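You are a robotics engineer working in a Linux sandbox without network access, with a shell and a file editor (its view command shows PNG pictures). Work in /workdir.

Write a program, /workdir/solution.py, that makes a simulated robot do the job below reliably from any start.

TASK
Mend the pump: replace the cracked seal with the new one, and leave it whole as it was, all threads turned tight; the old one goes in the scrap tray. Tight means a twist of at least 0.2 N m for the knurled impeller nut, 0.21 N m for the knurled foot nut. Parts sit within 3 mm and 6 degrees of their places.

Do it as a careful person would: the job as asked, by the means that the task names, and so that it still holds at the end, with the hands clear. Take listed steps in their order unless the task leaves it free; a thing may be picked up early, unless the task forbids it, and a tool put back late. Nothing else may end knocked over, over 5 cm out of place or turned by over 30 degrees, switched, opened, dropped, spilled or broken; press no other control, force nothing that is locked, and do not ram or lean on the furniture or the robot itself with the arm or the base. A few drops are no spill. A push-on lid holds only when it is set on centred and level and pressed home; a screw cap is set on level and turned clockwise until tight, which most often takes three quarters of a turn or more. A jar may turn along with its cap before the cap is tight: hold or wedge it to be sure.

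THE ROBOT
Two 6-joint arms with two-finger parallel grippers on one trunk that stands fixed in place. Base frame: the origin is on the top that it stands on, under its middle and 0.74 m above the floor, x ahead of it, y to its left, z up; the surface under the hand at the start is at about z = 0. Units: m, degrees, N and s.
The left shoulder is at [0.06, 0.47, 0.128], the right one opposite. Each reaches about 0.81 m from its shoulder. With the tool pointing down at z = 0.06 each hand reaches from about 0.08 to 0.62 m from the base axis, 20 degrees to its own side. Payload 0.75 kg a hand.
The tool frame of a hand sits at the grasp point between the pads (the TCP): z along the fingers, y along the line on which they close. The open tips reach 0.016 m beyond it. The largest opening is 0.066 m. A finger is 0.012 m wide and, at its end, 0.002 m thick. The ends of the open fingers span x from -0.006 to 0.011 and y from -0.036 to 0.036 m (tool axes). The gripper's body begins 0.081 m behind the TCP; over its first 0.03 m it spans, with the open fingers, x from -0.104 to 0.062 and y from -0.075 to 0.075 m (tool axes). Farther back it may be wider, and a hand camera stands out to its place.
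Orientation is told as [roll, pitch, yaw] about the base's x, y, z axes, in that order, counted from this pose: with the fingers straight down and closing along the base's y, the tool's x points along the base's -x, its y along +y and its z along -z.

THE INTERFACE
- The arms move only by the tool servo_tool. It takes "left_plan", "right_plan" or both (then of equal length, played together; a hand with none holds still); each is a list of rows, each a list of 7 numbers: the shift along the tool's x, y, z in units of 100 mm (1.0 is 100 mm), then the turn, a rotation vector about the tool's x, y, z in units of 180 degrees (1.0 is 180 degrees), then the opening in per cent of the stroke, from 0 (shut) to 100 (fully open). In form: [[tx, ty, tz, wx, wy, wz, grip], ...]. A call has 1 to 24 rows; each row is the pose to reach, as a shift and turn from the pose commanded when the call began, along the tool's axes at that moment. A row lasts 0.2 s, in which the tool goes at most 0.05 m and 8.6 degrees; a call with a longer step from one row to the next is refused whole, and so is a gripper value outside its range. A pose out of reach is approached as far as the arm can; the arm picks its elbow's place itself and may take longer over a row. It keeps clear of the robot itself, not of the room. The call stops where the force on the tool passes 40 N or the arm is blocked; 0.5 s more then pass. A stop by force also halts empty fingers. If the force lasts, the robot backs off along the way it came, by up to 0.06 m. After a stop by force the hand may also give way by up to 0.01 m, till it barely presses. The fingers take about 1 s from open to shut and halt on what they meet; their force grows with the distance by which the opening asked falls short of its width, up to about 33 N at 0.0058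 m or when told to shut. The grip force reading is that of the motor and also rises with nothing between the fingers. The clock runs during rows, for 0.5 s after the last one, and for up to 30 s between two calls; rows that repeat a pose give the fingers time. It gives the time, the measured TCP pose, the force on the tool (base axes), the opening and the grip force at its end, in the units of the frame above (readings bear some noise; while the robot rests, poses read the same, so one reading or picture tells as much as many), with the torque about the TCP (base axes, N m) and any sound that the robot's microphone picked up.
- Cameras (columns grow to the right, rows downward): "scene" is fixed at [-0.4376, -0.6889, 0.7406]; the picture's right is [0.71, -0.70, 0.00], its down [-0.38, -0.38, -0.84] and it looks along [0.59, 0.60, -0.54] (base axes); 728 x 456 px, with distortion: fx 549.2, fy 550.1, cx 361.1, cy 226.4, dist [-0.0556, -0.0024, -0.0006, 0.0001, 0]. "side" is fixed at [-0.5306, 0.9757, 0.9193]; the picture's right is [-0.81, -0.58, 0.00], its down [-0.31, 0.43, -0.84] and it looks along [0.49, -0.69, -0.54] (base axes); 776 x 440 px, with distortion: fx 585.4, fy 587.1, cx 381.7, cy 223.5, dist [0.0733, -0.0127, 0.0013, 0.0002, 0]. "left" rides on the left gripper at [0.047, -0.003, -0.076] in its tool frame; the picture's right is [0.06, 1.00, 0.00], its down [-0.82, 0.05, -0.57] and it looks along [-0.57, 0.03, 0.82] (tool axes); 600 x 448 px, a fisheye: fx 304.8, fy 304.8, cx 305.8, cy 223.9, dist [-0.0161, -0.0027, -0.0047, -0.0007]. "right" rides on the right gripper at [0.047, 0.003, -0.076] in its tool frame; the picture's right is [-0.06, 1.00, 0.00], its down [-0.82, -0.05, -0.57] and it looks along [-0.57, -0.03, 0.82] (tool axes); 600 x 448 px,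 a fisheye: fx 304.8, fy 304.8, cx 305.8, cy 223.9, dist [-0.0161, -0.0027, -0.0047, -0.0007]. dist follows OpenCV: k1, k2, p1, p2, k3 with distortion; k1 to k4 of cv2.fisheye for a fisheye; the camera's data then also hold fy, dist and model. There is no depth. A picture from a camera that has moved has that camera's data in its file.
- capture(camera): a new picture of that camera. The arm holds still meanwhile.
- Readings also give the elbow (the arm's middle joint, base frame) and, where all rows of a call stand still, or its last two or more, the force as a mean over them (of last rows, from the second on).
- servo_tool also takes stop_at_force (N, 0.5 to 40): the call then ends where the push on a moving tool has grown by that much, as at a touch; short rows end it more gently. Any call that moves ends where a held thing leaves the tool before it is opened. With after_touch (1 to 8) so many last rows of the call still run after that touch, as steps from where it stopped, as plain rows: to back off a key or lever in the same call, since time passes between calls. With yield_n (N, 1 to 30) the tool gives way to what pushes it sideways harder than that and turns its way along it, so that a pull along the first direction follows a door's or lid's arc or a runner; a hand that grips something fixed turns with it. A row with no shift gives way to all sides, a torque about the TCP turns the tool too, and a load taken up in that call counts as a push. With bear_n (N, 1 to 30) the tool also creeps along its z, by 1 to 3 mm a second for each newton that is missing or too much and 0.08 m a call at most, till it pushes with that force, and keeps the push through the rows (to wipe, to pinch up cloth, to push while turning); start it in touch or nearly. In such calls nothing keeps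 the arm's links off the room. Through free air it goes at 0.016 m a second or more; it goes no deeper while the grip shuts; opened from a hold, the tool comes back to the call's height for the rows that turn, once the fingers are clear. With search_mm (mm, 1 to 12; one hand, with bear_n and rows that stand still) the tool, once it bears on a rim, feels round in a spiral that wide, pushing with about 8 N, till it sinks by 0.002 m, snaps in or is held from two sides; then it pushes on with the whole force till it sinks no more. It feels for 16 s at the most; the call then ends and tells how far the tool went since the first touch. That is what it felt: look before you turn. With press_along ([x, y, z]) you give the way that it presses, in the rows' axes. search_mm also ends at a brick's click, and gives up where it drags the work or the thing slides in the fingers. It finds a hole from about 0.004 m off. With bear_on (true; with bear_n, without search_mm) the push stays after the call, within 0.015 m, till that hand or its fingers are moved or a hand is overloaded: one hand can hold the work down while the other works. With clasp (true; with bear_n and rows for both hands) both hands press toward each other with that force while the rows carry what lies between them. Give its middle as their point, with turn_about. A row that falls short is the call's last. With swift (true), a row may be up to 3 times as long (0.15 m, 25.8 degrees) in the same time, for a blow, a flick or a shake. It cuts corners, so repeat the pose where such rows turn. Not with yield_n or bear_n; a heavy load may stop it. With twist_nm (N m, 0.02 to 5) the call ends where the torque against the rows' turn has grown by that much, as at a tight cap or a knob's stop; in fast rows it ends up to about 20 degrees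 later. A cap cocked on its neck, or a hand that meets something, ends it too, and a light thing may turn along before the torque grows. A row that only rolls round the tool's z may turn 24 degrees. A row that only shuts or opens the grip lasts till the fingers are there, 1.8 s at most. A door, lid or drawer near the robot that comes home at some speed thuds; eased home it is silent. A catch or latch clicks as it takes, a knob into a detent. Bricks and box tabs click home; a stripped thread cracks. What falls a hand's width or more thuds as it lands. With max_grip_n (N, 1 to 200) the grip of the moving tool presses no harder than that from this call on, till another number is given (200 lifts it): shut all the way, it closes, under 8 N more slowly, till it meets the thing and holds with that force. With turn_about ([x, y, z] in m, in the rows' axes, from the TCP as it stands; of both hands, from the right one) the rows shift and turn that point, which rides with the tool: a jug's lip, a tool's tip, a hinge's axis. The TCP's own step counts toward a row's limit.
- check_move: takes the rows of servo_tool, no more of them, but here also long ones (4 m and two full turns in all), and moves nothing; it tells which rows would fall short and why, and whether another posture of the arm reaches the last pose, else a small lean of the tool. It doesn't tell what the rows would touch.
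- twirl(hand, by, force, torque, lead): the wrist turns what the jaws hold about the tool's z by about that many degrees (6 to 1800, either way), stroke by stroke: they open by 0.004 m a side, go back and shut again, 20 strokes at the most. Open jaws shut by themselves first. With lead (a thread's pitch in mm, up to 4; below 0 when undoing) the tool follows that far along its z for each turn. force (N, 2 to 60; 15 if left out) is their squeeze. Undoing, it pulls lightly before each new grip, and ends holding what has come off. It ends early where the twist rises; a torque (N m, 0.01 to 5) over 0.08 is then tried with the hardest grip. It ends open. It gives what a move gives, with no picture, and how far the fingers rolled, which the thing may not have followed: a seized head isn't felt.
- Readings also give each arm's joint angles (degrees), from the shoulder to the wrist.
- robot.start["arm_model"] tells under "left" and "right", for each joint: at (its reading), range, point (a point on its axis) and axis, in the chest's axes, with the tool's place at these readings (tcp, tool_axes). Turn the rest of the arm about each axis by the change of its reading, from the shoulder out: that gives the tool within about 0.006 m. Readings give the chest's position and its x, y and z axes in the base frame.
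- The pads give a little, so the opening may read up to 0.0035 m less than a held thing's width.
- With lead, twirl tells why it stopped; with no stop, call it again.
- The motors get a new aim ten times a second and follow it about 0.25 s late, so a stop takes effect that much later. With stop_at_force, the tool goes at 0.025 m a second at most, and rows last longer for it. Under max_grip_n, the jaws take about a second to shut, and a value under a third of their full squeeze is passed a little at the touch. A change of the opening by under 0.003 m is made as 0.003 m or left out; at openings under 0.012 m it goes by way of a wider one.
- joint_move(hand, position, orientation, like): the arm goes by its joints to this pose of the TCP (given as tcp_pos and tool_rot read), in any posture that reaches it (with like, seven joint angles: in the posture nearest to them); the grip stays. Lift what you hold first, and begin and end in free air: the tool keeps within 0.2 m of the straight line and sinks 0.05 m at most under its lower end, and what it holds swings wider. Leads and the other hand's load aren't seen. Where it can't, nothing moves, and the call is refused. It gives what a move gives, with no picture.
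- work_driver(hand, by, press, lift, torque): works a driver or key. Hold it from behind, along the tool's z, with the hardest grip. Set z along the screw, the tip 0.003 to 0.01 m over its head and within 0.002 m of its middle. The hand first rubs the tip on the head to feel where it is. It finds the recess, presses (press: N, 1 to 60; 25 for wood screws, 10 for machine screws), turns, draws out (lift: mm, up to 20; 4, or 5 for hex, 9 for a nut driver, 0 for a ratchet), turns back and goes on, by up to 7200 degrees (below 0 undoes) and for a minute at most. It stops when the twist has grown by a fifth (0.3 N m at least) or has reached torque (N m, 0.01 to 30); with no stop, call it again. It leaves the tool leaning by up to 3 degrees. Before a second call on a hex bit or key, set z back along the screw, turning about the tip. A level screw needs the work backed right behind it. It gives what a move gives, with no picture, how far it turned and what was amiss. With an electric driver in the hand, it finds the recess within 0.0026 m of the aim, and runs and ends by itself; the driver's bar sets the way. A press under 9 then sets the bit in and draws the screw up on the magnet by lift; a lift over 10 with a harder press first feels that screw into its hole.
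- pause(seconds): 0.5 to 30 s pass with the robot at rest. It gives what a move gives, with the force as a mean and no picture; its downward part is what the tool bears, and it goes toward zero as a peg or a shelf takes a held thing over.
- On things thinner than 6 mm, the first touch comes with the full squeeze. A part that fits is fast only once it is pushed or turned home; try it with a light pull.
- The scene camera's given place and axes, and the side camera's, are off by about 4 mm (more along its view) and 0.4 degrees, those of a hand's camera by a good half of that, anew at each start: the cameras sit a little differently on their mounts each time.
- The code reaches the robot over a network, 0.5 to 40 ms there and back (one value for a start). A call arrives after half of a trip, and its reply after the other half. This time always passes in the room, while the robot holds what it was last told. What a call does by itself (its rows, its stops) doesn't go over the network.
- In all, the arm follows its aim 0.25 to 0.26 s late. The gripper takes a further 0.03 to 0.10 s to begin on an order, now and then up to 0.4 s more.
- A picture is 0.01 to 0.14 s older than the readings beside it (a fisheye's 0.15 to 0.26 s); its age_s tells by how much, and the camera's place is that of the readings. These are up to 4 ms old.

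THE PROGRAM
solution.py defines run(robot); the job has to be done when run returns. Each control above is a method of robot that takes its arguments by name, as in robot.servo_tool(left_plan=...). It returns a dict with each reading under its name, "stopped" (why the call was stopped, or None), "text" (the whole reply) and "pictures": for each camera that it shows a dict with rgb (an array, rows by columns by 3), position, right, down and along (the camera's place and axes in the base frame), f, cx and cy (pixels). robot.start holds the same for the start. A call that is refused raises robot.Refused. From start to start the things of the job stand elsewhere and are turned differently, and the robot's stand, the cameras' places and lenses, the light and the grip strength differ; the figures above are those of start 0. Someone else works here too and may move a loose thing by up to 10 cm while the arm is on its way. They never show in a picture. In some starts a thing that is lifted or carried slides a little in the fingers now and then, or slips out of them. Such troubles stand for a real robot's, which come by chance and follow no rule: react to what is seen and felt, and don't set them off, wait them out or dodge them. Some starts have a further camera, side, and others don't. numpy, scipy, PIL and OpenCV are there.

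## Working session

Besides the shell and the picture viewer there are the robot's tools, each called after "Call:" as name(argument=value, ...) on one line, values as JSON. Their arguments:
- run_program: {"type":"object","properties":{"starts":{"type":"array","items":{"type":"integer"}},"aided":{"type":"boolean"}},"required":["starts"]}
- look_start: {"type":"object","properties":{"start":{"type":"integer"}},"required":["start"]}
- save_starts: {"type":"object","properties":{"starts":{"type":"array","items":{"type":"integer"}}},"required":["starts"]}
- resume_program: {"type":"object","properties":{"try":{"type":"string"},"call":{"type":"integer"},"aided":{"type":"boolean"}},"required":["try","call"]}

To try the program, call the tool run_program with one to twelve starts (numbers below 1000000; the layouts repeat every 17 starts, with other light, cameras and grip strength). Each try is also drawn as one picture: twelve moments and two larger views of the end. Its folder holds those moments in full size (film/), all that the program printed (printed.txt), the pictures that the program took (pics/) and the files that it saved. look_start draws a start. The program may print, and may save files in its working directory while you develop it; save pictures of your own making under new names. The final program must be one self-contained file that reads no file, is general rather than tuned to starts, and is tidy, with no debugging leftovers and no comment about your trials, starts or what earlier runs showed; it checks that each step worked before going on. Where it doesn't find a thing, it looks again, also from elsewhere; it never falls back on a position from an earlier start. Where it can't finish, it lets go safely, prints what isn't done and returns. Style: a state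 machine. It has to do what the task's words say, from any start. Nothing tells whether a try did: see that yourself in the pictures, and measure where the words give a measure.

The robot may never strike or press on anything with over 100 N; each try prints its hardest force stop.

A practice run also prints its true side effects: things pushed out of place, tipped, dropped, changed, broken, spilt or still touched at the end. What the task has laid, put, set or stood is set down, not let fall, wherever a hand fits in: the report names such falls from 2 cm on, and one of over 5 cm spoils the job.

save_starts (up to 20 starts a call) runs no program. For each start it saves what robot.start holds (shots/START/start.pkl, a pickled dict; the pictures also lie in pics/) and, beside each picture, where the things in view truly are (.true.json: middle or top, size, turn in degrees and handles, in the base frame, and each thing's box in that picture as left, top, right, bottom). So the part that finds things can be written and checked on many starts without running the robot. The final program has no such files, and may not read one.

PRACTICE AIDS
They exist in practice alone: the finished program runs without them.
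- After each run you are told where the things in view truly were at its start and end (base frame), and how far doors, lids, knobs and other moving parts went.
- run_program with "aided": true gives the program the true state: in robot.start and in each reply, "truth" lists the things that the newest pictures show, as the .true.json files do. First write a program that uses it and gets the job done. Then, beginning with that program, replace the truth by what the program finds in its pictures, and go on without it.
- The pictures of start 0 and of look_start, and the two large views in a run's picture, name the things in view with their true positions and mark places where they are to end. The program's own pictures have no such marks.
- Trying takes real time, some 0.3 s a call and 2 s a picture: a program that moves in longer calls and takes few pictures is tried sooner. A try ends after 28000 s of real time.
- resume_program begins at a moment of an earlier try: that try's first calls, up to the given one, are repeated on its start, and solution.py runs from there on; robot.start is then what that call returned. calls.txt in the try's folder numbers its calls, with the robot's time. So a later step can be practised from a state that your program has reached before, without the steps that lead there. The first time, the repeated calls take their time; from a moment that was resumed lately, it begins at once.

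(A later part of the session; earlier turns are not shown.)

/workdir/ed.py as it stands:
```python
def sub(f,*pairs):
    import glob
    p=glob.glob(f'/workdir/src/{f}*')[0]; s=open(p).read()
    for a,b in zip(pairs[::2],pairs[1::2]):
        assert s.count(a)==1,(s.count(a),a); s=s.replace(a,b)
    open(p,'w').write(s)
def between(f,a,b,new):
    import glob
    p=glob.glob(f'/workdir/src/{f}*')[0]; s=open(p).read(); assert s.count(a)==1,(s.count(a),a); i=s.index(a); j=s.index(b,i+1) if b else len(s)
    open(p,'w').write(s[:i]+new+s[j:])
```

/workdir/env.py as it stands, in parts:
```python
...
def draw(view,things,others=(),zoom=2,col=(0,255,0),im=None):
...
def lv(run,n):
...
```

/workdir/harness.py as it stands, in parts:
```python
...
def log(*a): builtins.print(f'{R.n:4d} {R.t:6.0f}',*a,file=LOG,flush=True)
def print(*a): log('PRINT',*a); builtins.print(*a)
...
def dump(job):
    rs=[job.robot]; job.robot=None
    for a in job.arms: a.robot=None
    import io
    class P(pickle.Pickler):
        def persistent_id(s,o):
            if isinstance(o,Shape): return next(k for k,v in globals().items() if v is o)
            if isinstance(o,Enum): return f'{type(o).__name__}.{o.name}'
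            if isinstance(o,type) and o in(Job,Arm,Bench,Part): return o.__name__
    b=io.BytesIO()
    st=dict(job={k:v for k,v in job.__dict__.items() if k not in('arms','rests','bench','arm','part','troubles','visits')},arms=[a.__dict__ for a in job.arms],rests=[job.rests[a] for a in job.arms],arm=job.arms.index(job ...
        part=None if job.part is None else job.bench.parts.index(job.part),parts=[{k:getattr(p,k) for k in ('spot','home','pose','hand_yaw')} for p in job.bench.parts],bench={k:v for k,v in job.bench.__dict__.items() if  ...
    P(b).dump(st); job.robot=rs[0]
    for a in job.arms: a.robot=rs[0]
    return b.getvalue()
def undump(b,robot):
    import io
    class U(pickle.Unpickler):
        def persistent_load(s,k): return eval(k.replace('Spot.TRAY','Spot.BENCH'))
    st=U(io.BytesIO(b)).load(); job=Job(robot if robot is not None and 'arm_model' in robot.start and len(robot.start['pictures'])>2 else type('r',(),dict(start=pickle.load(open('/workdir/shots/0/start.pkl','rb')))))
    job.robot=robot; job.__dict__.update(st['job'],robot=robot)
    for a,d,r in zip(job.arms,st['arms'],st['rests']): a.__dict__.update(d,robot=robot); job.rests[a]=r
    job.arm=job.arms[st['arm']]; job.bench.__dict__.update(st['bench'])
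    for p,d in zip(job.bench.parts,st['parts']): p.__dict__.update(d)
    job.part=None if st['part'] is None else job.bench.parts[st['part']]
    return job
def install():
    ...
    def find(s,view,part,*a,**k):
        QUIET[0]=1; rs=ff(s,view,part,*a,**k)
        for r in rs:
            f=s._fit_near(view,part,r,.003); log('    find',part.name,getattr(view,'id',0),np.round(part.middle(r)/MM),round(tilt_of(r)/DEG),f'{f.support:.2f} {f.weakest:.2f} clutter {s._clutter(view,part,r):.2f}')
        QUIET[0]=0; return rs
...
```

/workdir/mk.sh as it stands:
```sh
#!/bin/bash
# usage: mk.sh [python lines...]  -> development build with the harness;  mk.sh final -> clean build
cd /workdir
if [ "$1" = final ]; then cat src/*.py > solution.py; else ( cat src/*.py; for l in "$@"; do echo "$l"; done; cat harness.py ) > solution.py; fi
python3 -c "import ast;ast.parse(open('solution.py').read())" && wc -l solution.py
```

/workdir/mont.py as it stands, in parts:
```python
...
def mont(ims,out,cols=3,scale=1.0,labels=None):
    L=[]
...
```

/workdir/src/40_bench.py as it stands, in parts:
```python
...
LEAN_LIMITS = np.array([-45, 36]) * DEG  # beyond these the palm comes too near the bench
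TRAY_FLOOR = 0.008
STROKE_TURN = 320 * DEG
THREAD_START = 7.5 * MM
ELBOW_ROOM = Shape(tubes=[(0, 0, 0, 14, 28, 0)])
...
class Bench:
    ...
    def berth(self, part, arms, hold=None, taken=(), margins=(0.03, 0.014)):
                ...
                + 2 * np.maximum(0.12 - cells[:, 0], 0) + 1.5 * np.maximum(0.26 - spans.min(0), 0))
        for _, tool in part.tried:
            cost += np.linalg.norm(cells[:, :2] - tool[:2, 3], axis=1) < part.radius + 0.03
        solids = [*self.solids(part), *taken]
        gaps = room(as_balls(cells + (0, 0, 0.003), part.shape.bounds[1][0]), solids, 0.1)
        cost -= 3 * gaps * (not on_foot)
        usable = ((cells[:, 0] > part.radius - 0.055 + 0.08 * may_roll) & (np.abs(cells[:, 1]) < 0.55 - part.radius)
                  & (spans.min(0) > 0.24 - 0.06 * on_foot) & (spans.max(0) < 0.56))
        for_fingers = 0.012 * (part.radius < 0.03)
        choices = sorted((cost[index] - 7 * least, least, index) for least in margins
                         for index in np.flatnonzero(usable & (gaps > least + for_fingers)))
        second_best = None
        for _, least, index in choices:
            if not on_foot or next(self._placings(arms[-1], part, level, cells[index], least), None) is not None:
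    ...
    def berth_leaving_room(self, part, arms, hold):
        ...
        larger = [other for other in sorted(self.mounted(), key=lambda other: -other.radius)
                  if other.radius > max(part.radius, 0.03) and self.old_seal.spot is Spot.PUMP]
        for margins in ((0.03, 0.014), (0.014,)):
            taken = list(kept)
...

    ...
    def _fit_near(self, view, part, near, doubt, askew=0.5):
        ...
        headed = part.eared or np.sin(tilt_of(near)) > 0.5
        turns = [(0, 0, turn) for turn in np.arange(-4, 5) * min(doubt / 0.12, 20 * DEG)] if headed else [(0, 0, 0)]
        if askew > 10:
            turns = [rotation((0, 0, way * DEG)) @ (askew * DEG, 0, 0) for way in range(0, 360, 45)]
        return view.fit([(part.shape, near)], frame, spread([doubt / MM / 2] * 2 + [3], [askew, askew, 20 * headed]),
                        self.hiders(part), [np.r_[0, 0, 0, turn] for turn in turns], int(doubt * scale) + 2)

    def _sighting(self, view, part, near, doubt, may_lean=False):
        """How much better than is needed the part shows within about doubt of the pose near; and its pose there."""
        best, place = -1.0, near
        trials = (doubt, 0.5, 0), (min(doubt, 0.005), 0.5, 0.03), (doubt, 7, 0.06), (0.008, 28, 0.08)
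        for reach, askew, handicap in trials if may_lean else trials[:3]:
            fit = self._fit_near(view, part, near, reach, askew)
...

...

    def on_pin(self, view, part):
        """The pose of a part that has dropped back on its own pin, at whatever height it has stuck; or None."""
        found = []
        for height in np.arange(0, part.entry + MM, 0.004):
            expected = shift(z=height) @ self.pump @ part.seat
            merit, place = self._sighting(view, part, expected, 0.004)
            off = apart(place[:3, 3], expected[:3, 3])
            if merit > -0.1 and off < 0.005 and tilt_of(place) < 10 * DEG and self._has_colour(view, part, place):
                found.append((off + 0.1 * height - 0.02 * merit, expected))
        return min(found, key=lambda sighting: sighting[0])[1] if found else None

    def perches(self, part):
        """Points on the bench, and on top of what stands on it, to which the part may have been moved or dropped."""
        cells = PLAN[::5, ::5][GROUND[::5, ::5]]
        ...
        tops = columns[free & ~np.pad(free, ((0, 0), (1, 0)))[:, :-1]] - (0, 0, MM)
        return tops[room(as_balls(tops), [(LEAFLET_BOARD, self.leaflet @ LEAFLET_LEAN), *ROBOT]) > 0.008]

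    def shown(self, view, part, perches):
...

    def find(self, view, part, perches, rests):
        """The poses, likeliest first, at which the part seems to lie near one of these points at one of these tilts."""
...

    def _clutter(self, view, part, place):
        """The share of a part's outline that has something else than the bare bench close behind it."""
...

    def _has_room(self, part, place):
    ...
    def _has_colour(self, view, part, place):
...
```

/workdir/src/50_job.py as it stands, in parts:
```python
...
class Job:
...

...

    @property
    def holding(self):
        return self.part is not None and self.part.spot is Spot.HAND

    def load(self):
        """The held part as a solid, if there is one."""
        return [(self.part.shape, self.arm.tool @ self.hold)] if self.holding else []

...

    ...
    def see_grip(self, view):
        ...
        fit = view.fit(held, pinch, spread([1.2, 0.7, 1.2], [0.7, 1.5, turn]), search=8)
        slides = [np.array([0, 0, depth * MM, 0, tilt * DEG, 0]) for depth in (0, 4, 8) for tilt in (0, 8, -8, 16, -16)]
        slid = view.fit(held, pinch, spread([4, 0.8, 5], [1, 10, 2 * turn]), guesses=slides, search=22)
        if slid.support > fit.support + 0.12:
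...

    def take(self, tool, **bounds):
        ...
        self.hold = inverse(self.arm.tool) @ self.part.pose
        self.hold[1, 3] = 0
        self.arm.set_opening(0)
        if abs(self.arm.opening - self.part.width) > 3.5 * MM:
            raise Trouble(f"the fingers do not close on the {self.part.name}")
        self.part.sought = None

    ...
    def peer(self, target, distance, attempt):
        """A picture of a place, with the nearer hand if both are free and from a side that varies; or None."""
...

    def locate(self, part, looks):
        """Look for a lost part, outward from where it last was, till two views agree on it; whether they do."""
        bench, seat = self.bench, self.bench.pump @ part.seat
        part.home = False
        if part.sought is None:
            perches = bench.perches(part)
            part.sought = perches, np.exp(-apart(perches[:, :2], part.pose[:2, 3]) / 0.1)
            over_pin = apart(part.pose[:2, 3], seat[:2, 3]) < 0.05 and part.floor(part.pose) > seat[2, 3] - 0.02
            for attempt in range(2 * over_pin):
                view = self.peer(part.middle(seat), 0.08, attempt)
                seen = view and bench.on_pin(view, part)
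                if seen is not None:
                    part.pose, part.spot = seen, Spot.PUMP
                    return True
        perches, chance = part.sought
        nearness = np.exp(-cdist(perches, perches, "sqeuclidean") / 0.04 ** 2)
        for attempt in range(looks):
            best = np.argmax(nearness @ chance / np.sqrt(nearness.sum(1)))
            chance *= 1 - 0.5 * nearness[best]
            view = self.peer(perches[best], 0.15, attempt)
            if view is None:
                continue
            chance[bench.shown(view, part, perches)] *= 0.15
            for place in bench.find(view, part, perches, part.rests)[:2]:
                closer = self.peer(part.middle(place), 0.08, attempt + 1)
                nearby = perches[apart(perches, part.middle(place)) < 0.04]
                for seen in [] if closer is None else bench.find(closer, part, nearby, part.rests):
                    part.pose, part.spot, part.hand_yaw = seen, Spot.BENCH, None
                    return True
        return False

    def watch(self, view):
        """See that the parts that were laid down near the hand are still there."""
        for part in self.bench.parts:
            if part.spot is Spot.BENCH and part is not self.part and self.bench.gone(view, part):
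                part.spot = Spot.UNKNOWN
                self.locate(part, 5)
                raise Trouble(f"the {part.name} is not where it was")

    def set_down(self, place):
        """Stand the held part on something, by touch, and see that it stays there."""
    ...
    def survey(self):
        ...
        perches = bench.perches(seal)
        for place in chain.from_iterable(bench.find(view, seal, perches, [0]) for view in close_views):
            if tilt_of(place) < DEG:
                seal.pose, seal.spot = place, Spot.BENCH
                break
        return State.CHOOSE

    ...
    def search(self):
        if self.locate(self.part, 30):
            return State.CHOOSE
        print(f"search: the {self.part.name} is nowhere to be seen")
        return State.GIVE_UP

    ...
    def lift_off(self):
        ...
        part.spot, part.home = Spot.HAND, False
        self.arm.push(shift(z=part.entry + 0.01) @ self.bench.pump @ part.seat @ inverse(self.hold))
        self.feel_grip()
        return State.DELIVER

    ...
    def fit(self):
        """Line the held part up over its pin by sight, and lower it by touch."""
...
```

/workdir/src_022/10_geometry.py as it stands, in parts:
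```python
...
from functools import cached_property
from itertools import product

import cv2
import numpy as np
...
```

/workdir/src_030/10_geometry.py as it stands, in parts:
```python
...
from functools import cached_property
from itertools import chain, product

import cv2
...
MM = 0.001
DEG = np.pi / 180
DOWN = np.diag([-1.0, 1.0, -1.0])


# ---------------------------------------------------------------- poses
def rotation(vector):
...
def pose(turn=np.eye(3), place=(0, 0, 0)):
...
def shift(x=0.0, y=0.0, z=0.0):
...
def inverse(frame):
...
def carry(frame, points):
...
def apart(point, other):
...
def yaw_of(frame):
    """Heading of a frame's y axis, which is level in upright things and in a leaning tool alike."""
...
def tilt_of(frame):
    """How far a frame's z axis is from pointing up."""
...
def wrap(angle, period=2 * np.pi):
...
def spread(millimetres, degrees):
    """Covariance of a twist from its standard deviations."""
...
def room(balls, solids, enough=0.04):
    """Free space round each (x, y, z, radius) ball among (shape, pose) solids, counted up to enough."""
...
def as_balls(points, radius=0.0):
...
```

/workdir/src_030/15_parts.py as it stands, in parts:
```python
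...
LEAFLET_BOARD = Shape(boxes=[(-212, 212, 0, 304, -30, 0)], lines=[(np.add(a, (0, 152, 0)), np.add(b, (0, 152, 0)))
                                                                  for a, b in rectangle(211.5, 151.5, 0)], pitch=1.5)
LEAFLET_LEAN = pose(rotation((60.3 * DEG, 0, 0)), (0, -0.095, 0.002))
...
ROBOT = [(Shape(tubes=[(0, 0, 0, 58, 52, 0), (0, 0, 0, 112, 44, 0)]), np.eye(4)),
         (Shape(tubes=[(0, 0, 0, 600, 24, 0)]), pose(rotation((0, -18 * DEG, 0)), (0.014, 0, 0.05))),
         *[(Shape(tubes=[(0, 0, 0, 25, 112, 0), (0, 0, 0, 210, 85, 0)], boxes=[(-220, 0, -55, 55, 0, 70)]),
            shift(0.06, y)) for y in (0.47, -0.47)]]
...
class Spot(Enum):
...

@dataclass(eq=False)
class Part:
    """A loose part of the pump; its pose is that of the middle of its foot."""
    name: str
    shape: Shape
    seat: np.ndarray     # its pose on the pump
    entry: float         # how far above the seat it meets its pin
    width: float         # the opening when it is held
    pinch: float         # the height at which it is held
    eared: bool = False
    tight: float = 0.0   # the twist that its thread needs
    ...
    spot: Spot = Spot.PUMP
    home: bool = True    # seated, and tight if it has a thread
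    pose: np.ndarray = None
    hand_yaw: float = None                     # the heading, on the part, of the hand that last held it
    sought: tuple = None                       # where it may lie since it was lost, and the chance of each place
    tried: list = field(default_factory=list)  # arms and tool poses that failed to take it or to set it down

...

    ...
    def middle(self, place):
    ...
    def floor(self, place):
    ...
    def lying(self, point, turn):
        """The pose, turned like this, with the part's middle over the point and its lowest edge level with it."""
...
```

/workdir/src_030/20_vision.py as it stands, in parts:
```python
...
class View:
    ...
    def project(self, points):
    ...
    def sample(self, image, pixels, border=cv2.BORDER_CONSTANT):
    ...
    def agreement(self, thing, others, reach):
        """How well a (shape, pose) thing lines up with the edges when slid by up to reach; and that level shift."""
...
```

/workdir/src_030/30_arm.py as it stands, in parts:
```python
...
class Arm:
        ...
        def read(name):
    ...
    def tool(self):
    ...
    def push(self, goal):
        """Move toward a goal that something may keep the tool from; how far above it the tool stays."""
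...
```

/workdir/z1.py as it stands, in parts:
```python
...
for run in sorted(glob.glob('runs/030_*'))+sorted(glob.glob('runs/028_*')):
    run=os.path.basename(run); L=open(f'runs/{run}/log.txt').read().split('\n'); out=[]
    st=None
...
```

View /workdir/v/a.png

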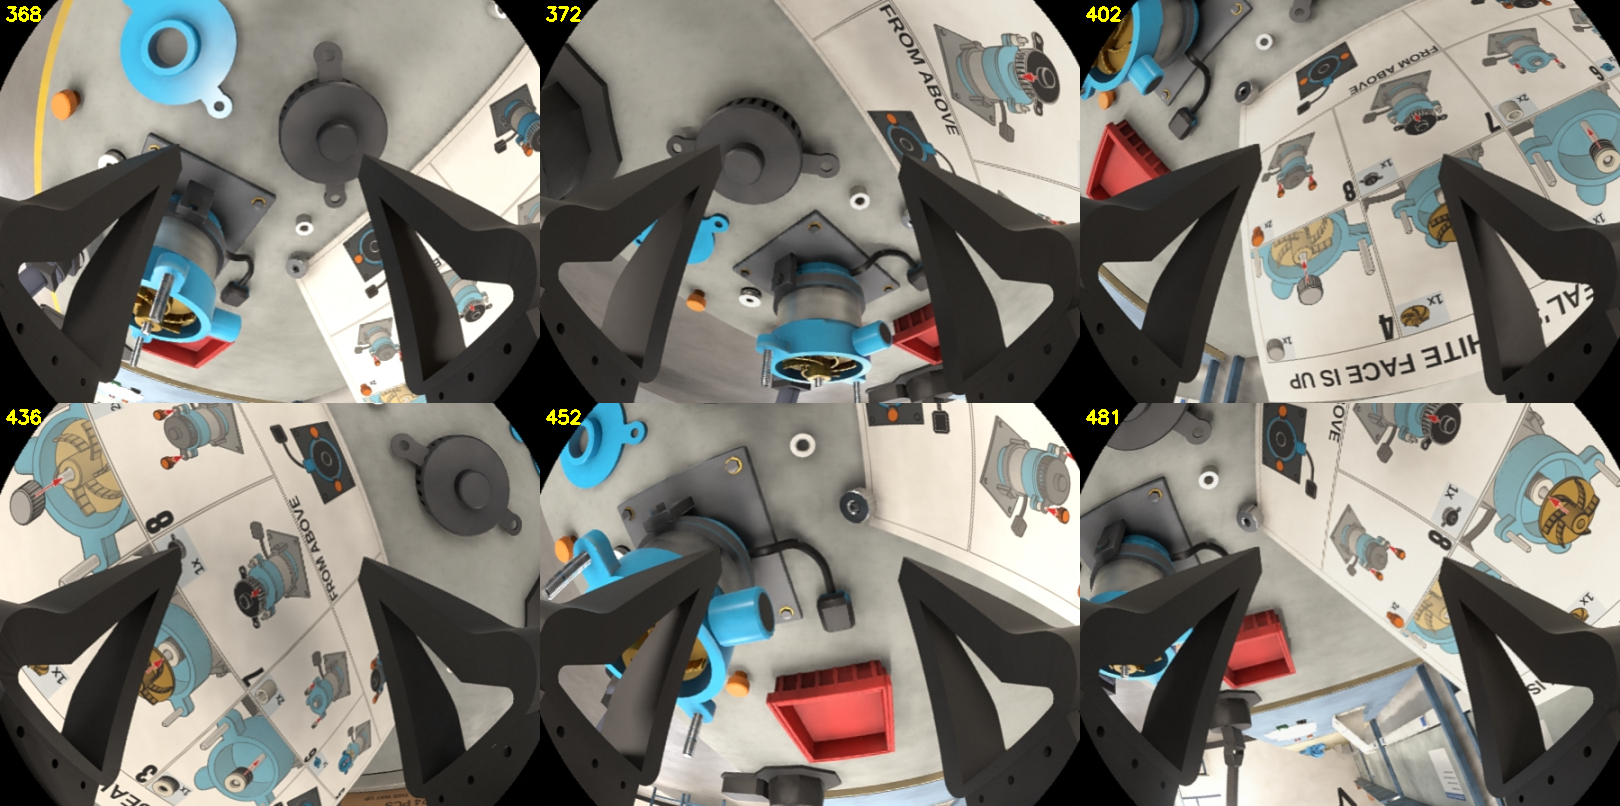

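```bash
cd /workdir && cp -r src src_032 && cat > e1.py <<'EOF'
from ed import *
sub('15','''    home: bool = True    # seated, and tight if it has a thread
''','''    home: bool = True    # seated, and tight if it has a thread
    handled: bool = False
''')
between('40','    def find(self, view','    def _clutter','''    def find(self, view, part, perches):
        """(merit, pose), best first, where the part seems to lie near one of these points; a merit below 0 is faint."""
        busy = view.sample(cv2.GaussianBlur(view.busy, (0, 0), 12), view.project(perches + (0, 0, part.height / 2)))
        hiders, guesses = self.hiders(part), []
        for perch, rest in product(perches[(busy > 0.03) & self.shown(view, part, perches)],
                                   part.rests if part.handled else [0]):
            turns = range(-84, 90, 12) if part.eared else range(0, 360, 18) if rest % 180 else [0]
            places = [part.lying(perch, rotation((0, 0, yaw_of(part.pose) + turn * DEG)) @ rotation((0, rest * DEG, 0)))
                      for turn in turns]
            trials = [(*view.agreement((part.shape, place), hiders, 0.015), place) for place in places]
            score, motion, place = max(trials, key=first)
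            if score > 0.25:
                guesses.append((score - 0.3 * self._clutter(view, part, motion @ place), motion @ place))
        found = []
        for _, guess in sorted(guesses, key=first, reverse=True)[:24]:
            if sum(apart(part.middle(guess), tool[:3, 3]) < 0.03 for _, tool in part.tried) < 3:
                propped = part.handled and room(as_balls(carry(guess, part.shape.cloud)), hiders).min() < 0.008
                merit, place = self._sighting(view, part, guess, 0.005, may_lean=propped)
                merit += part.plain - np.interp(self._clutter(view, part, place), (0, 0.3), (0.55, 0.78))
                if (merit > -FAINT and (part.handled or tilt_of(place) < DEG) and self._has_room(part, place)
                        and self._has_colour(view, part, place)):
                    found.append((merit, place))
        found.sort(key=first, reverse=True)
        return [(merit, place) for index, (merit, place) in enumerate(found)
                if all(apart(part.middle(place), part.middle(better)) > 0.03 for _, better in found[:index])]

''')
sub('40','TRAY_FLOOR = 0.008\n','TRAY_FLOOR = 0.008\nFAINT = 0.15         # how far short of a clear sighting a faint one may fall\n')
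sub('10','from itertools import chain, product\n','from itertools import product\nfrom operator import itemgetter\n','DOWN = np.diag([-1.0, 1.0, -1.0])\n','DOWN = np.diag([-1.0, 1.0, -1.0])\nfirst = itemgetter(0)\n')
EOF
python3 e1.py && sed -i 's/\bkey=first\b/key=by_score/g; s/^first = itemgetter(0)/by_score = itemgetter(0)/' src/*.py && cat > t7.py <<'EOF'
exec(open('env.py').read())
import re
for run in sys.argv[1:]:
    L=open(f'runs/{run}/log.txt').read().split('\n')
    end=[i for i,l in enumerate(L) if 'nowhere to be seen' in l]
    if not end: print(run,'no failed search'); continue
    beg=[i for i,l in enumerate(L[:end[0]]) if '== SEARCH' in l][-1]
    ns=[int(l.split()[0]) for l in L[beg:end[0]] if ' look ' in l]
    print(run,L[beg],[l for l in L if 'TRUTH' in l][-2:],flush=True); allc=[]
    for n in ns[:int(os.environ.get('N',14))]:
        v,J=lv(run,n); p=J.part; p.handled=True; B=J.bench; P=B.perches(p)
        rs=B.find(v,p,P); allc+=[(m,p.middle(r),tilt_of(r),n) for m,r in rs]
    if not allc: continue
    M=np.array([c[1] for c in allc]); W=np.array([min(c[0],0)+FAINT for c in allc]); E=(cdist(M,M)<.008)@W
    done=[]
    for i in np.argsort(-E-.01*W):
        if all(apart(M[i],d)>.015 for d in done):
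            done.append(M[i]); near=np.flatnonzero(apart(M,M[i])<.008)
            print('   ',np.round(M[i]/MM),f'E {E[i]:.2f}',[(allc[j][3],round(allc[j][0],2),round(allc[j][2]/DEG)) for j in near],flush=True)
            if len(done)>4: break
EOF
grep -l "nowhere to be seen" runs/03[12]*/log.txt; (time python3 t7.py 031_start99 032_start1003) 2>&1
```

```text
runs/031_start99/log.txt
runs/032_start1001/log.txt
runs/032_start1002/log.txt
runs/032_start1003/log.txt
runs/032_start1006/log.txt
runs/032_start1007/log.txt
runs/032_start1009/log.txt
runs/032_start1010/log.txt
runs/032_start1011/log.txt
031_start99  364    552 == SEARCH impeller nut [904s] []
    [ 48. 132.  23.] E 0.27 [(378, np.float64(0.21), 180), (383, np.float64(-0.03), 180)]
    [262. 220.   7.] E 0.15 [(392, np.float64(0.05), 180)]
    [217. 287.  47.] E 0.13 [(427, np.float64(-0.02), 0)]
    [190. 321.  13.] E 0.12 [(372, np.float64(-0.03), 90)]
    [ 70. 256.  33.] E 0.11 [(383, np.float64(-0.04), 90)]
032_start1003  138    233 == SEARCH foot nut [347s] [" 288    587   TRUTH side knurled foot nut [0.095, 0.166, 0.161] [0.028, 0.028, 0.026] {'tilt': 0}", " 288    587   TRUTH side knurled foot nut [0.177, 0.117, 0.014] [0.028, 0.028, 0.026] {'tilt': 88}"]
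    [184. 121.  16.] E 0.41 [(142, np.float64(-0.0), 163), (192, np.float64(0.04), 180), (198, np.float64(-0.04), 90)]

real	2m52.017s
user	2m49.202s
sys	0m0.408s
```

```bash
cd /workdir && (python3 t7.py 032_start1001 032_start1002 032_start1006 032_start1007 > o1.txt 2>&1 &) ; timeout 560 python3 t7.py 032_start1009 032_start1010 032_start1011 > o2.txt 2>&1; sleep 15; cat o1.txt o2.txt | sed 's/np.float64//g' | cut -c1-330
```

```text
032_start1001  990   1319 == SEARCH strainer [1502s] ["1142   1653   TRUTH scene strainer basket [0.152, 0.108, 0.156] [0.154, 0.092, 0.039] {'tilt': 8}", "1143   1653   TRUTH side strainer basket [0.152, 0.108, 0.156] [0.154, 0.092, 0.039] {'tilt': 8}"]
032_start1002  602    857 == SEARCH impeller [1039s] [" 757   1142   TRUTH side open impeller [0.143, 0.088, 0.137] [0.076, 0.076, 0.024] {'tilt': 131}", " 757   1142   TRUTH side knurled impeller nut [0.268, 0.214, 0.007] [0.026, 0.026, 0.014] {'tilt': 0}"]
032_start1006  353    568 == SEARCH suction plate [715s] [" 490    877   TRUTH scene suction plate [0.243, 0.189, 0.014] [0.154, 0.104, 0.02] {'tilt': 169}", " 491    877   TRUTH side suction plate [0.243, 0.189, 0.014] [0.154, 0.104, 0.02] {'tilt': 169}"]
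032_start1009  498    777 == SEARCH impeller [1009s] [" 648   1020   TRUTH side open impeller [0.273, 0.261, 0.012] [0.076, 0.076, 0.024] {'tilt': 180}", " 648   1020   TRUTH side knurled impeller nut [0.372, 0.107, 0.007] [0.026, 0.026, 0.014] {'tilt': 0}"]
    [273. 268.  11.] E 0.04 [(565, (-0.11), 0)]
032_start1010  628   1135 == SEARCH spacer [1359s] [" 770   1428   TRUTH side stud spacer [0.299, 0.371, 0.008] [0.018, 0.018, 0.014] {'tilt': 90}", " 770   1428   TRUTH side stud spacer [0.401, 0.144, 0.007] [0.018, 0.018, 0.014] {'tilt': 0}"]
    [297. 372.  10.] E 0.30 [(645, (0.41), 90), (681, (0.08), 67)]
    [208.  31.  13.] E 0.14 [(693, (-0.01), 90)]
    [390. 114.   8.] E 0.05 [(652, (-0.1), 90)]
    [ 144. -187.    9.] E 0.04 [(659, (-0.11), 90)]
    [225.  36.  10.] E 0.00 [(664, (-0.15), 117)]
032_start1011 1052   1531 == SEARCH strainer [1808s] ["1197   1825   TRUTH scene strainer basket [0.269, 0.207, 0.02] [0.154, 0.092, 0.039] {'tilt': 180}", "1198   1825   TRUTH side strainer basket [0.269, 0.207, 0.02] [0.154, 0.092, 0.039] {'tilt': 180}"]
    [280. 245.  23.] E 0.08 [(1061, (-0.07), 0)]
    [276. 182.  23.] E 0.02 [(1075, (-0.13), 0)]
```

```bash
cd /workdir && grep -E " look |SLIP|TRUTH" runs/032_start1001/log.txt | awk '$1>=980' | head -12; cat > z6.py <<'EOF'
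exec(open('env.py').read())
run,ns=eval(sys.argv[1]); ims=[]
for n in ns:
    v,j=lv(run,n); p=j.part; b=j.bench; p.handled=True
    print(n,p.name,np.round(p.middle(b.pump@p.seat)/MM))
    best=None
    for h in np.arange(0,p.entry+MM,.004):
        e=shift(z=h)@b.pump@p.seat
        for doubt in (.004,.015):
            for ml in (False,True):
                m,pl=b._sighting(v,p,e,doubt,ml)
                print('  ',round(h/MM),doubt,ml,f'{m:.2f}',np.round(p.middle(pl)/MM),round(tilt_of(pl)/DEG),round(wrap(yaw_of(pl)-yaw_of(e))/DEG),b._has_room(p,pl),b._has_colour(v,p,pl))
                if best is None or m>best[0]: best=m,pl
    ims.append(draw(v,[(p.shape,best[1])],b.hiders(p),zoom=1.5))
mont(ims,'v/a.png',2,1.0,list(ns))
EOF

```

```text
 985   1315 SLIP strainer FIT [148.  89. 185.] across
 986   1315   TRUTH scene strainer basket [0.152, 0.108, 0.156] [0.154, 0.092, 0.039] {'tilt': 8}
 987   1315   TRUTH side strainer basket [0.152, 0.108, 0.156] [0.154, 0.092, 0.039] {'tilt': 8}
 994   1322   look left [141. 109. 229.] rolled 1 tilt 0
 998   1328   look left [162. 100. 231.] rolled 94 tilt 0
1002   1334   look left [142. 103. 266.] rolled 1 tilt 0
1006   1341   look left [232.  64. 193.] rolled 96 tilt 0
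1010   1353   look left [ 89.  90. 247.] rolled -94 tilt 1
1015   1365   look left [119. 127. 199.] rolled 154 tilt 1
1020   1376   look left [150. 114. 245.] rolled -47 tilt 1
1024   1384   look left [143. 125. 246.] rolled 50 tilt 0
1029   1391   look left [101. -21. 149.] rolled 1 tilt 0
```

```bash
cd /workdir && python3 z6.py "'032_start1001',(994,998,1002,1010)"
```

```text
994 strainer [145.  96. 150.]
   0 0.004 False -0.25 [144.  99. 149.] 0 -3 True True
   0 0.004 True -0.25 [144.  99. 149.] 0 -3 True True
   0 0.015 False -0.17 [150. 105. 151.] 0 3 True True
   0 0.015 True -0.17 [150. 105. 151.] 0 3 True True
   4 0.004 False -0.31 [146.  99. 150.] 0 -1 True True
   4 0.004 True -0.31 [146.  99. 150.] 0 -1 True True
   4 0.015 False -0.21 [151. 104. 152.] 0 1 True True
   4 0.015 True -0.21 [151. 104. 152.] 0 1 True True
   8 0.004 False -0.29 [146.  98. 160.] 0 -17 True True
   8 0.004 True -0.29 [146.  98. 160.] 0 -17 True True
   8 0.015 False -0.23 [150. 106. 156.] 0 4 True True
   8 0.015 True -0.23 [150. 106. 156.] 0 4 True True
   12 0.004 False -0.32 [147. 101. 161.] 0 -11 True True
   12 0.004 True -0.32 [147. 101. 161.] 0 -11 True True
   12 0.015 False -0.17 [150. 103. 161.] 0 -12 True True
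   12 0.015 True -0.17 [150. 103. 161.] 0 -12 True True
998 strainer [145.  96. 150.]
   0 0.004 False -0.15 [148. 100. 147.] 0 -10 True True
   0 0.004 True -0.04 [149. 102. 152.] 8 0 True True
   0 0.015 False -0.19 [149.  99. 150.] 0 -1 True True
   0 0.015 True -0.04 [149. 102. 152.] 8 0 True True
   4 0.004 False -0.31 [148. 101. 153.] 0 -4 True True
   4 0.004 True -0.31 [148. 101. 153.] 0 -4 True True
   4 0.015 False -0.25 [150. 103. 153.] 0 -19 True True
   4 0.015 True -0.25 [150. 103. 153.] 0 -19 True True
   8 0.004 False -0.34 [149.  99. 161.] 0 -5 True True
   8 0.004 True -0.34 [149.  99. 161.] 0 -5 True True
   8 0.015 False -0.25 [151. 102. 157.] 0 -21 True True
   8 0.015 True -0.25 [151. 102. 157.] 0 -21 True True
   12 0.004 False -0.31 [146.  99. 163.] 0 -9 True True
   12 0.004 True -0.31 [146.  99. 163.] 0 -9 True True
   12 0.015 False -0.26 [150. 103. 159.] 0 1 True True
   12 0.015 True -0.26 [150. 103. 159.] 0 1 True True
1002 strainer [145.  96. 150.]
   0 0.004 False -0.32 [145.  98. 151.] 0 1 True True
   0 0.004 True -0.18 [146.  99. 147.] 26 -3 True True
   0 0.015 False -0.04 [152. 104. 152.] 0 5 True True
   0 0.015 True -0.04 [152. 104. 152.] 0 5 True True
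   4 0.004 False -0.25 [145.  98. 153.] 0 2 True True
   4 0.004 True -0.25 [145.  98. 153.] 0 2 True True
   4 0.015 False -0.03 [152. 104. 153.] 0 5 True True
   4 0.015 True -0.03 [152. 104. 153.] 0 5 True True
   8 0.004 False -0.17 [145. 102. 159.] 0 0 True True
   8 0.004 True -0.17 [145. 102. 159.] 0 0 True True
   8 0.015 False -0.08 [152. 104. 154.] 0 6 True True
   8 0.015 True -0.08 [152. 104. 154.] 0 6 True True
   12 0.004 False -0.24 [148. 101. 162.] 0 -15 True True
   12 0.004 True -0.24 [148. 101. 162.] 0 -15 True True
   12 0.015 False -0.16 [145. 103. 160.] 0 0 True True
   12 0.015 True -0.16 [145. 103. 160.] 0 0 True True
1010 strainer [145.  96. 150.]
   0 0.004 False -0.27 [146. 101. 151.] 0 -13 True True
   0 0.004 True -0.27 [146. 101. 151.] 0 -13 True True
   0 0.015 False -0.19 [150. 103. 153.] 9 -9 True True
   0 0.015 True -0.19 [150. 103. 153.] 9 -9 True True
   4 0.004 False -0.12 [147. 102. 154.] 11 -10 True True
   4 0.004 True -0.12 [147. 102. 154.] 11 -10 True True
   4 0.015 False -0.09 [150. 103. 149.] 0 -1 True True
   4 0.015 True -0.09 [150. 103. 149.] 0 -1 True True
   8 0.004 False -0.14 [146. 101. 154.] 0 -9 True True
   8 0.004 True -0.14 [146. 101. 154.] 0 -9 True True
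   8 0.015 False -0.07 [147. 103. 152.] 0 3 True True
   8 0.015 True -0.07 [147. 103. 152.] 0 3 True True
   12 0.004 False -0.00 [146. 101. 156.] 0 4 True True
   12 0.004 True -0.00 [146. 101. 156.] 0 4 True True
   12 0.015 False -0.00 [149. 103. 151.] 0 5 True True
   12 0.015 True -0.00 [149. 103. 151.] 0 5 True True
```

```bash
cd /workdir && cat > e1.py <<'EOF'
from ed import *
sub('40','''        turns = [(0, 0, turn) for turn in np.arange(-4, 5) * min(doubt / 0.12, 20 * DEG)] if headed else [(0, 0, 0)]
        if askew > 10:
            turns = [rotation((0, 0, way * DEG)) @ (askew * DEG, 0, 0) for way in range(0, 360, 45)]
        return view.fit([(part.shape, near)], frame, spread([doubt / MM / 2] * 2 + [3], [askew, askew, 20 * headed]),
                        self.hiders(part), [np.r_[0, 0, 0, turn] for turn in turns], int(doubt * scale) + 2)
''','''        turns = np.arange(-4, 5) * min(doubt / 0.12, 20 * DEG) if headed and askew < 20 else [0]
        ways = np.arange(8) * 45 * DEG
        tilts = askew * DEG * np.c_[np.cos(ways), np.sin(ways)] if askew > 8 else [(0, 0)]
        return view.fit([(part.shape, near)], frame, spread([doubt / MM / 2] * 2 + [3], [askew, askew, 20 * headed]),
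                        self.hiders(part), [np.r_[0, 0, 0, tilt, turn] for tilt, turn in product(tilts, turns)],
                        int(doubt * scale) + 2)
''','''        trials = (doubt, 0.5, 0), (min(doubt, 0.005), 0.5, 0.03), (doubt, 7, 0.06), (0.008, 28, 0.08)
''','''        propped = 28 if part.radius < 0.03 else 9
        trials = (doubt, 0.5, 0), (min(doubt, 0.005), 0.5, 0.03), (doubt, 7, 0.06), (0.01, propped, 0.08)
''')
EOF
python3 e1.py; sed -i 's/for doubt in (.004,.015)/for doubt in (.004,)/; s/for ml in (False,True)/for ml in (True,)/' z6.py; time python3 z6.py "'032_start1001',(994,998,1002,1010)"
```

```text
994 strainer [145.  96. 150.]
   0 0.004 True -0.25 [144.  99. 149.] 0 -3 True True
   4 0.004 True -0.18 [149. 102. 155.] 11 -8 True True
   8 0.004 True -0.15 [151. 103. 150.] 0 -7 True True
   12 0.004 True -0.16 [151. 103. 150.] 0 -7 True True
998 strainer [145.  96. 150.]
   0 0.004 True -0.05 [149. 102. 152.] 8 0 True True
   4 0.004 True -0.02 [149. 102. 146.] 0 1 True True
   8 0.004 True -0.15 [150. 103. 156.] 9 -5 True True
   12 0.004 True -0.19 [149. 100. 160.] 13 -7 True True
1002 strainer [145.  96. 150.]
   0 0.004 True -0.10 [151. 103. 150.] 0 -4 True True
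   4 0.004 True -0.04 [151. 103. 150.] 0 -5 True True
   8 0.004 True -0.17 [145. 102. 159.] 0 0 True True
   12 0.004 True -0.06 [151. 103. 150.] 0 -3 True True
1010 strainer [145.  96. 150.]
   0 0.004 True -0.15 [147. 103. 154.] 13 -9 True True
   4 0.004 True 0.02 [152. 103. 155.] 8 -11 True True
   8 0.004 True 0.01 [147. 102. 156.] 13 4 True True
   12 0.004 True -0.00 [146. 101. 156.] 0 4 True True
real	0m9.438s
user	0m9.017s
sys	0m0.139s
```

```bash
cd /workdir && cat > e1.py <<'EOF'
from ed import *
between('40','    def on_pin(self','    def perches','''    def on_pin(self, view, part):
        """The pose of a part that has dropped back on its pin, or has caught by its ears close beside; or None."""
        found = []
        for height in np.arange(0, part.entry + MM, 0.004):
            expected = shift(z=height) @ self.pump @ part.seat
            merit, place = self._sighting(view, part, expected, 0.004, may_lean=part.eared)
            off = apart(place[:3, 3], expected[:3, 3])
            most_off, most_tilt = (0.013, 15 * DEG) if part.eared else (0.005, 10 * DEG)
            if merit > -0.1 and off < most_off and tilt_of(place) < most_tilt and self._has_colour(view, part, place):
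                found.append((0.02 * merit - off - 0.1 * height, expected if off < 0.005 else place))
        return max(found, key=by_score)[1] if found else None

''')
sub('40','''        return tops[room(as_balls(tops), [(LEAFLET_BOARD, self.leaflet @ LEAFLET_LEAN), *ROBOT]) > 0.008]
''','''        too_small = [other.solid for other in self.parts if other.small and other.spot is Spot.BENCH]
        return tops[room(as_balls(tops), [(LEAFLET_BOARD, self.leaflet @ LEAFLET_LEAN), *ROBOT, *too_small]) > 0.008]
''','28 if part.radius < 0.03 else 9','28 if part.small else 9','0.012 * (part.radius < 0.03)','0.012 * part.small',
'if other.radius > max(part.radius, 0.03) and self.old_seal.spot is Spot.PUMP]','if not other.small and other.radius > part.radius and self.old_seal.spot is Spot.PUMP]')
sub('15','''    @property
    def solid(self):''','''    @property
    def small(self):
        return self.radius < 0.03

    @property
    def solid(self):''','''    sought: tuple = None                       # where it may lie since it was lost, and the chance of each place
''','''    hunt: Hunt = None
''','''@dataclass(eq=False)
class Part:''','''@dataclass
class Hunt:
    """The search for a lost part: where it may lie, the chance of each place, and where it has seemed to be."""
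    perches: np.ndarray
    chance: np.ndarray
    glimpses: list = field(default_factory=list)


@dataclass(eq=False)
class Part:''')
between('50','    def locate(self','    def watch','''    def locate(self, part, looks):
        """Look for a lost part, outward from where it last was, till two views agree on it; whether they do."""
        bench, seat = self.bench, self.bench.pump @ part.seat
        part.home = False
        if part.hunt is None:
            perches = bench.perches(part)
            part.hunt = Hunt(perches, np.exp(-apart(perches[:, :2], part.pose[:2, 3]) / 0.1))
            over_pin = apart(part.pose[:2, 3], seat[:2, 3]) < 0.05 and part.floor(part.pose) > seat[2, 3] - 0.02
            for attempt in range(3 * over_pin):
                view = self.peer(part.middle(seat), 0.08, attempt)
                seen = view and bench.on_pin(view, part)
                if seen is not None:
                    part.pose, part.spot = seen, Spot.PUMP
                    return True
        perches, chance = part.hunt.perches, part.hunt.chance
        nearness = np.exp(-cdist(perches, perches, "sqeuclidean") / 0.04 ** 2)
        for attempt in range(looks):
            best = np.argmax(nearness @ chance / np.sqrt(nearness.sum(1)))
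            chance *= 1 - 0.5 * nearness[best]
            view = self.peer(perches[best], 0.15, attempt)
            if view is None:
                continue
            chance[bench.shown(view, part, perches)] *= 0.15
            for merit, place in bench.find(view, part, perches)[:3]:
                if merit >= 0 and self.confirm(part, part.middle(place), attempt + 1):
                    return True
                part.hunt.glimpses.append(part.middle(place))
        return False

    def confirm(self, part, middle, attempt, faint=False):
        """Whether a lost part shows in a closer look; a faint sighting counts only at the very same place."""
        view, perches = self.peer(middle, 0.08, attempt), part.hunt.perches
        for merit, seen in self.bench.find(view, part, perches[apart(perches, middle) < 0.04]) if view else []:
            if merit >= 0 or faint and apart(part.middle(seen), middle) < 0.008:
                part.pose, part.spot, part.hand_yaw = seen, Spot.BENCH, None
                return True
        return False

    def revisit(self, part, looks):
        """Look again where a lost part has most often seemed to be; whether it is there."""
        glimpses = part.hunt.glimpses
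        for attempt in range(min(looks, len(glimpses))):
            likeliest = glimpses.pop(np.argmax((cdist(glimpses, glimpses) < 0.008).sum(1)))
            if self.confirm(part, likeliest, attempt, faint=True):
                return True
        return False

''')
sub('50','''        if self.locate(self.part, 30):
''','''        if any(self.locate(self.part, 15) or self.revisit(self.part, 5) for _ in range(2)):
''','self.part.sought = None','self.part.hunt, self.part.handled = None, True',
'''        for place in chain.from_iterable(bench.find(view, seal, perches, [0]) for view in close_views):
            if tilt_of(place) < DEG:
                seal.pose, seal.spot = place, Spot.BENCH
                break
''','''        for place in (place for view in close_views for merit, place in bench.find(view, seal, perches) if merit >= 0):
            seal.pose, seal.spot = place, Spot.BENCH
            break
''','''        self.arm.push(shift(z=part.entry + 0.01) @ self.bench.pump @ part.seat @ inverse(self.hold))
''','''        self.arm.push(shift(z=part.seat[2, 3] + part.entry + 0.01 - part.pose[2, 3]) @ part.pose @ inverse(self.hold))
''','''        slides = [np.array([0, 0, depth * MM, 0, tilt * DEG, 0]) for depth in (0, 4, 8) for tilt in (0, 8, -8, 16, -16)]
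''','''        slides = [np.array([0, 0, depth * MM, 0, tilt * DEG, yaw * DEG])
                  for depth, tilt, yaw in product((0, 4, 8), (0, 8, -8, 16, -16), {0, 4 * turn, -4 * turn})]
''')
s=open('harness.py').read()
s=s.replace("        for r in rs:\n","        for m,r in rs:\n").replace("round(tilt_of(r)/DEG),f'{f.support:.2f}","round(tilt_of(r)/DEG),f'merit {m:.2f} {f.support:.2f}").replace("('spot','home','pose','hand_yaw')","('spot','home','pose','hand_yaw','handled')")
s=s.replace("for p,d in zip(job.bench.parts,st['parts']): p.__dict__.update(d)","for p,d in zip(job.bench.parts,st['parts']): p.__dict__.update({'handled':True,**d})")
open('harness.py','w').write(s)
EOF
python3 e1.py; grep -n "sought\|chain" src/*.py; grep -n "pump" src/50_job.py | grep -n "z\b" ; ./mk.sh "RESUME=('032_start1001',990)"; ls runs/032_start1001/states | awk -F. '$1>=970' | head -3; python3 t2.py "range(17)"
```

```text
2076 solution.py
0980.pkl
0987.pkl
0990.pkl
0 l0.23 l0.21 l0.23 l0.21 l0.21 l0.21 l0.21 l0.21 l0.21 | l tilt 0 yaw -87 free 7 | r tilt 20 yaw 83 free 12 14.5
1 r0.21 l0.21 l0.23 r0.21 l0.21 l0.21 l0.19 l0.21 direct r0.21 | l tilt 20 yaw -75 free 11 | r tilt 0 yaw 15 free 18 5.0
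2 r0.21 l0.21 l0.23 r0.21 l0.21 l0.21 l0.21 l0.21 l0.19 | l tilt 0 yaw -77 free 10 | r tilt 0 yaw -77 free 10 5.0
3 r0.21 l0.21 l0.23 r0.21 l0.21 l0.21 l0.19 l0.21 direct r0.21 | l tilt 20 yaw -74 free 7 | r tilt 0 yaw 156 free 15 4.9
4 r0.21 l0.21 l0.23 r0.21 l0.21 l0.21 l0.21 l0.21 l0.19 | l tilt 30 yaw -86 free 25 | r tilt 0 yaw 84 free 40 4.4
5 l0.21 l0.21 l0.23 l0.21 l0.21 l0.21 l0.19 l0.21 direct l0.21 | l tilt 20 yaw -53 free 19 | r tilt 20 yaw 127 free 13 5.1
6 l0.21 l0.21 l0.23 l0.21 l0.21 l0.21 l0.21 l0.21 direct l0.21 | l tilt 30 yaw -105 free 15 | r tilt 0 yaw 105 free 35 4.9
7 l0.23 l0.21 l0.23 l0.21 l0.21 l0.21 l0.19 l0.21 l0.19 | l tilt 0 yaw -91 free 10 | r tilt 0 yaw -91 free 10 5.0
8 l0.21 l0.21 l0.23 l0.21 l0.21 l0.21 l0.21 l0.21 l0.19 | l tilt 0 yaw -10 free 6 | r tilt 0 yaw -10 free 6 5.5
9 r0.21 l0.21 l0.23 r0.21 l0.21 l0.21 l0.19 l0.21 direct r0.21 | l tilt 20 yaw -87 free 14 | r tilt 0 yaw 103 free 6 4.6
10 l0.21 l0.21 l0.23 l0.21 l0.21 l0.21 l0.19 l0.21 l0.19 | l tilt 0 yaw -66 free 9 | r tilt 10 yaw 114 free 13 4.7
11 r0.21 l0.21 l0.23 r0.21 l0.21 l0.21 l0.21 l0.21 l0.19 | l tilt 10 yaw -90 free 20 | r tilt 0 yaw 90 free 20 5.0
12 r0.21 l0.21 l0.23 r0.21 l0.21 l0.21 l0.21 l0.21 direct r0.21 | l tilt 40 yaw -121 free 29 | r tilt 0 yaw 109 free 40 4.7
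13 l0.21 l0.21 l0.23 l0.21 l0.21 l0.21 l0.19 l0.21 l0.19 | l tilt 20 yaw -109 free 3 | r tilt 20 yaw 61 free 4 4.4
14 l0.21 l0.21 l0.23 l0.21 l0.21 l0.21 l0.19 l0.21 l0.19 | l tilt 20 yaw 172 free 14 | r - 4.8
15 l0.21 l0.21 l0.23 l0.21 l0.21 l0.21 l0.21 l0.21 direct l0.21 | l tilt 30 yaw -113 free 12 | r tilt 0 yaw 107 free 29 4.8
16 r0.21 l0.21 l0.23 r0.21 l0.21 l0.21 l0.19 l0.21 l0.19 | l tilt 20 yaw -31 free 9 | r tilt 0 yaw 179 free 15 4.6
```

```bash
cd /workdir && cat > e1.py <<'EOF'
from ed import *
sub('50','self.part.hunt, self.part.handled = None, True','self.part.hunt = None','''        self.hold[1, 3] = 0
''','''        self.hold[1, 3], self.part.handled = 0, True
''')
EOF
python3 e1.py; ./mk.sh "RESUME=('032_start1001',990)"
```

```text
2076 solution.py
```

Call:
resume_program(try="runs/032_start1001", call=990, aided=true)

```text
start 1001: the program ran to its end; ended at 1662 s after 265 calls; force stops 1, the hardest at 50 N; side effects: none; picture: runs/033_start1001/film.png
truly, at the start (base frame, m): new seal middle [0.006, -0.195, 0.007], turned 39.0 degrees; suction plate middle [0.145, 0.1, 0.134], turned -90.0 degrees; strainer basket middle [0.145, 0.1, 0.15], turned -90.0 degrees; stud spacer middle [0.145, 0.166, 0.137], turned -90.0 degrees; stud spacer middle [0.145, 0.034, 0.137], turned -90.0 degrees; knurled foot nut middle [0.145, 0.166, 0.161], turned -90.0 degrees; knurled foot nut middle [0.145, 0.034, 0.161], turned -90.0 degrees; scrap tray top [0.175, -0.111, 0.008], turned 70.0 degrees; drainage pump leaflet middle [0.381, 0.384, 0.133], turned -69.0 degrees
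truly, at the end (base frame, m): new seal middle [0.145, 0.1, 0.103], turned -135.0 degrees; suction plate middle [0.145, 0.099, 0.134], turned -90.0 degrees; strainer basket middle [0.145, 0.1, 0.15], turned -90.0 degrees; stud spacer middle [0.146, 0.165, 0.137], turned -88.0 degrees; stud spacer middle [0.144, 0.034, 0.137], turned -83.0 degrees; knurled foot nut middle [0.145, 0.166, 0.161], turned -43.0 degrees; knurled foot nut middle [0.145, 0.034, 0.161], turned -27.0 degrees; cracked seal middle [0.172, -0.09, 0.015], turned 146.0 degrees; scrap tray top [0.175, -0.111, 0.008], turned 70.0 degrees; drainage pump leaflet middle [0.381, 0.384, 0.133], turned -69.0 degrees
lift_off: the pump does not look as it should
lift_off: the pump does not look as it should
lift_off: the pump does not look as it should
lift_off: stopped in row 2 (left hand): the force on the tool passed its limit at 50 N (the readings are from after the stop); the commanded pose is now the measured one
lift_off: the pump does not look as it should
check: the strainer does not sit in its place
foot nut: tightened to 0.41 N m
foot nut: tightened to 0.33 N m
UNDONE 0 troubles 6 t 1662 real 526
```

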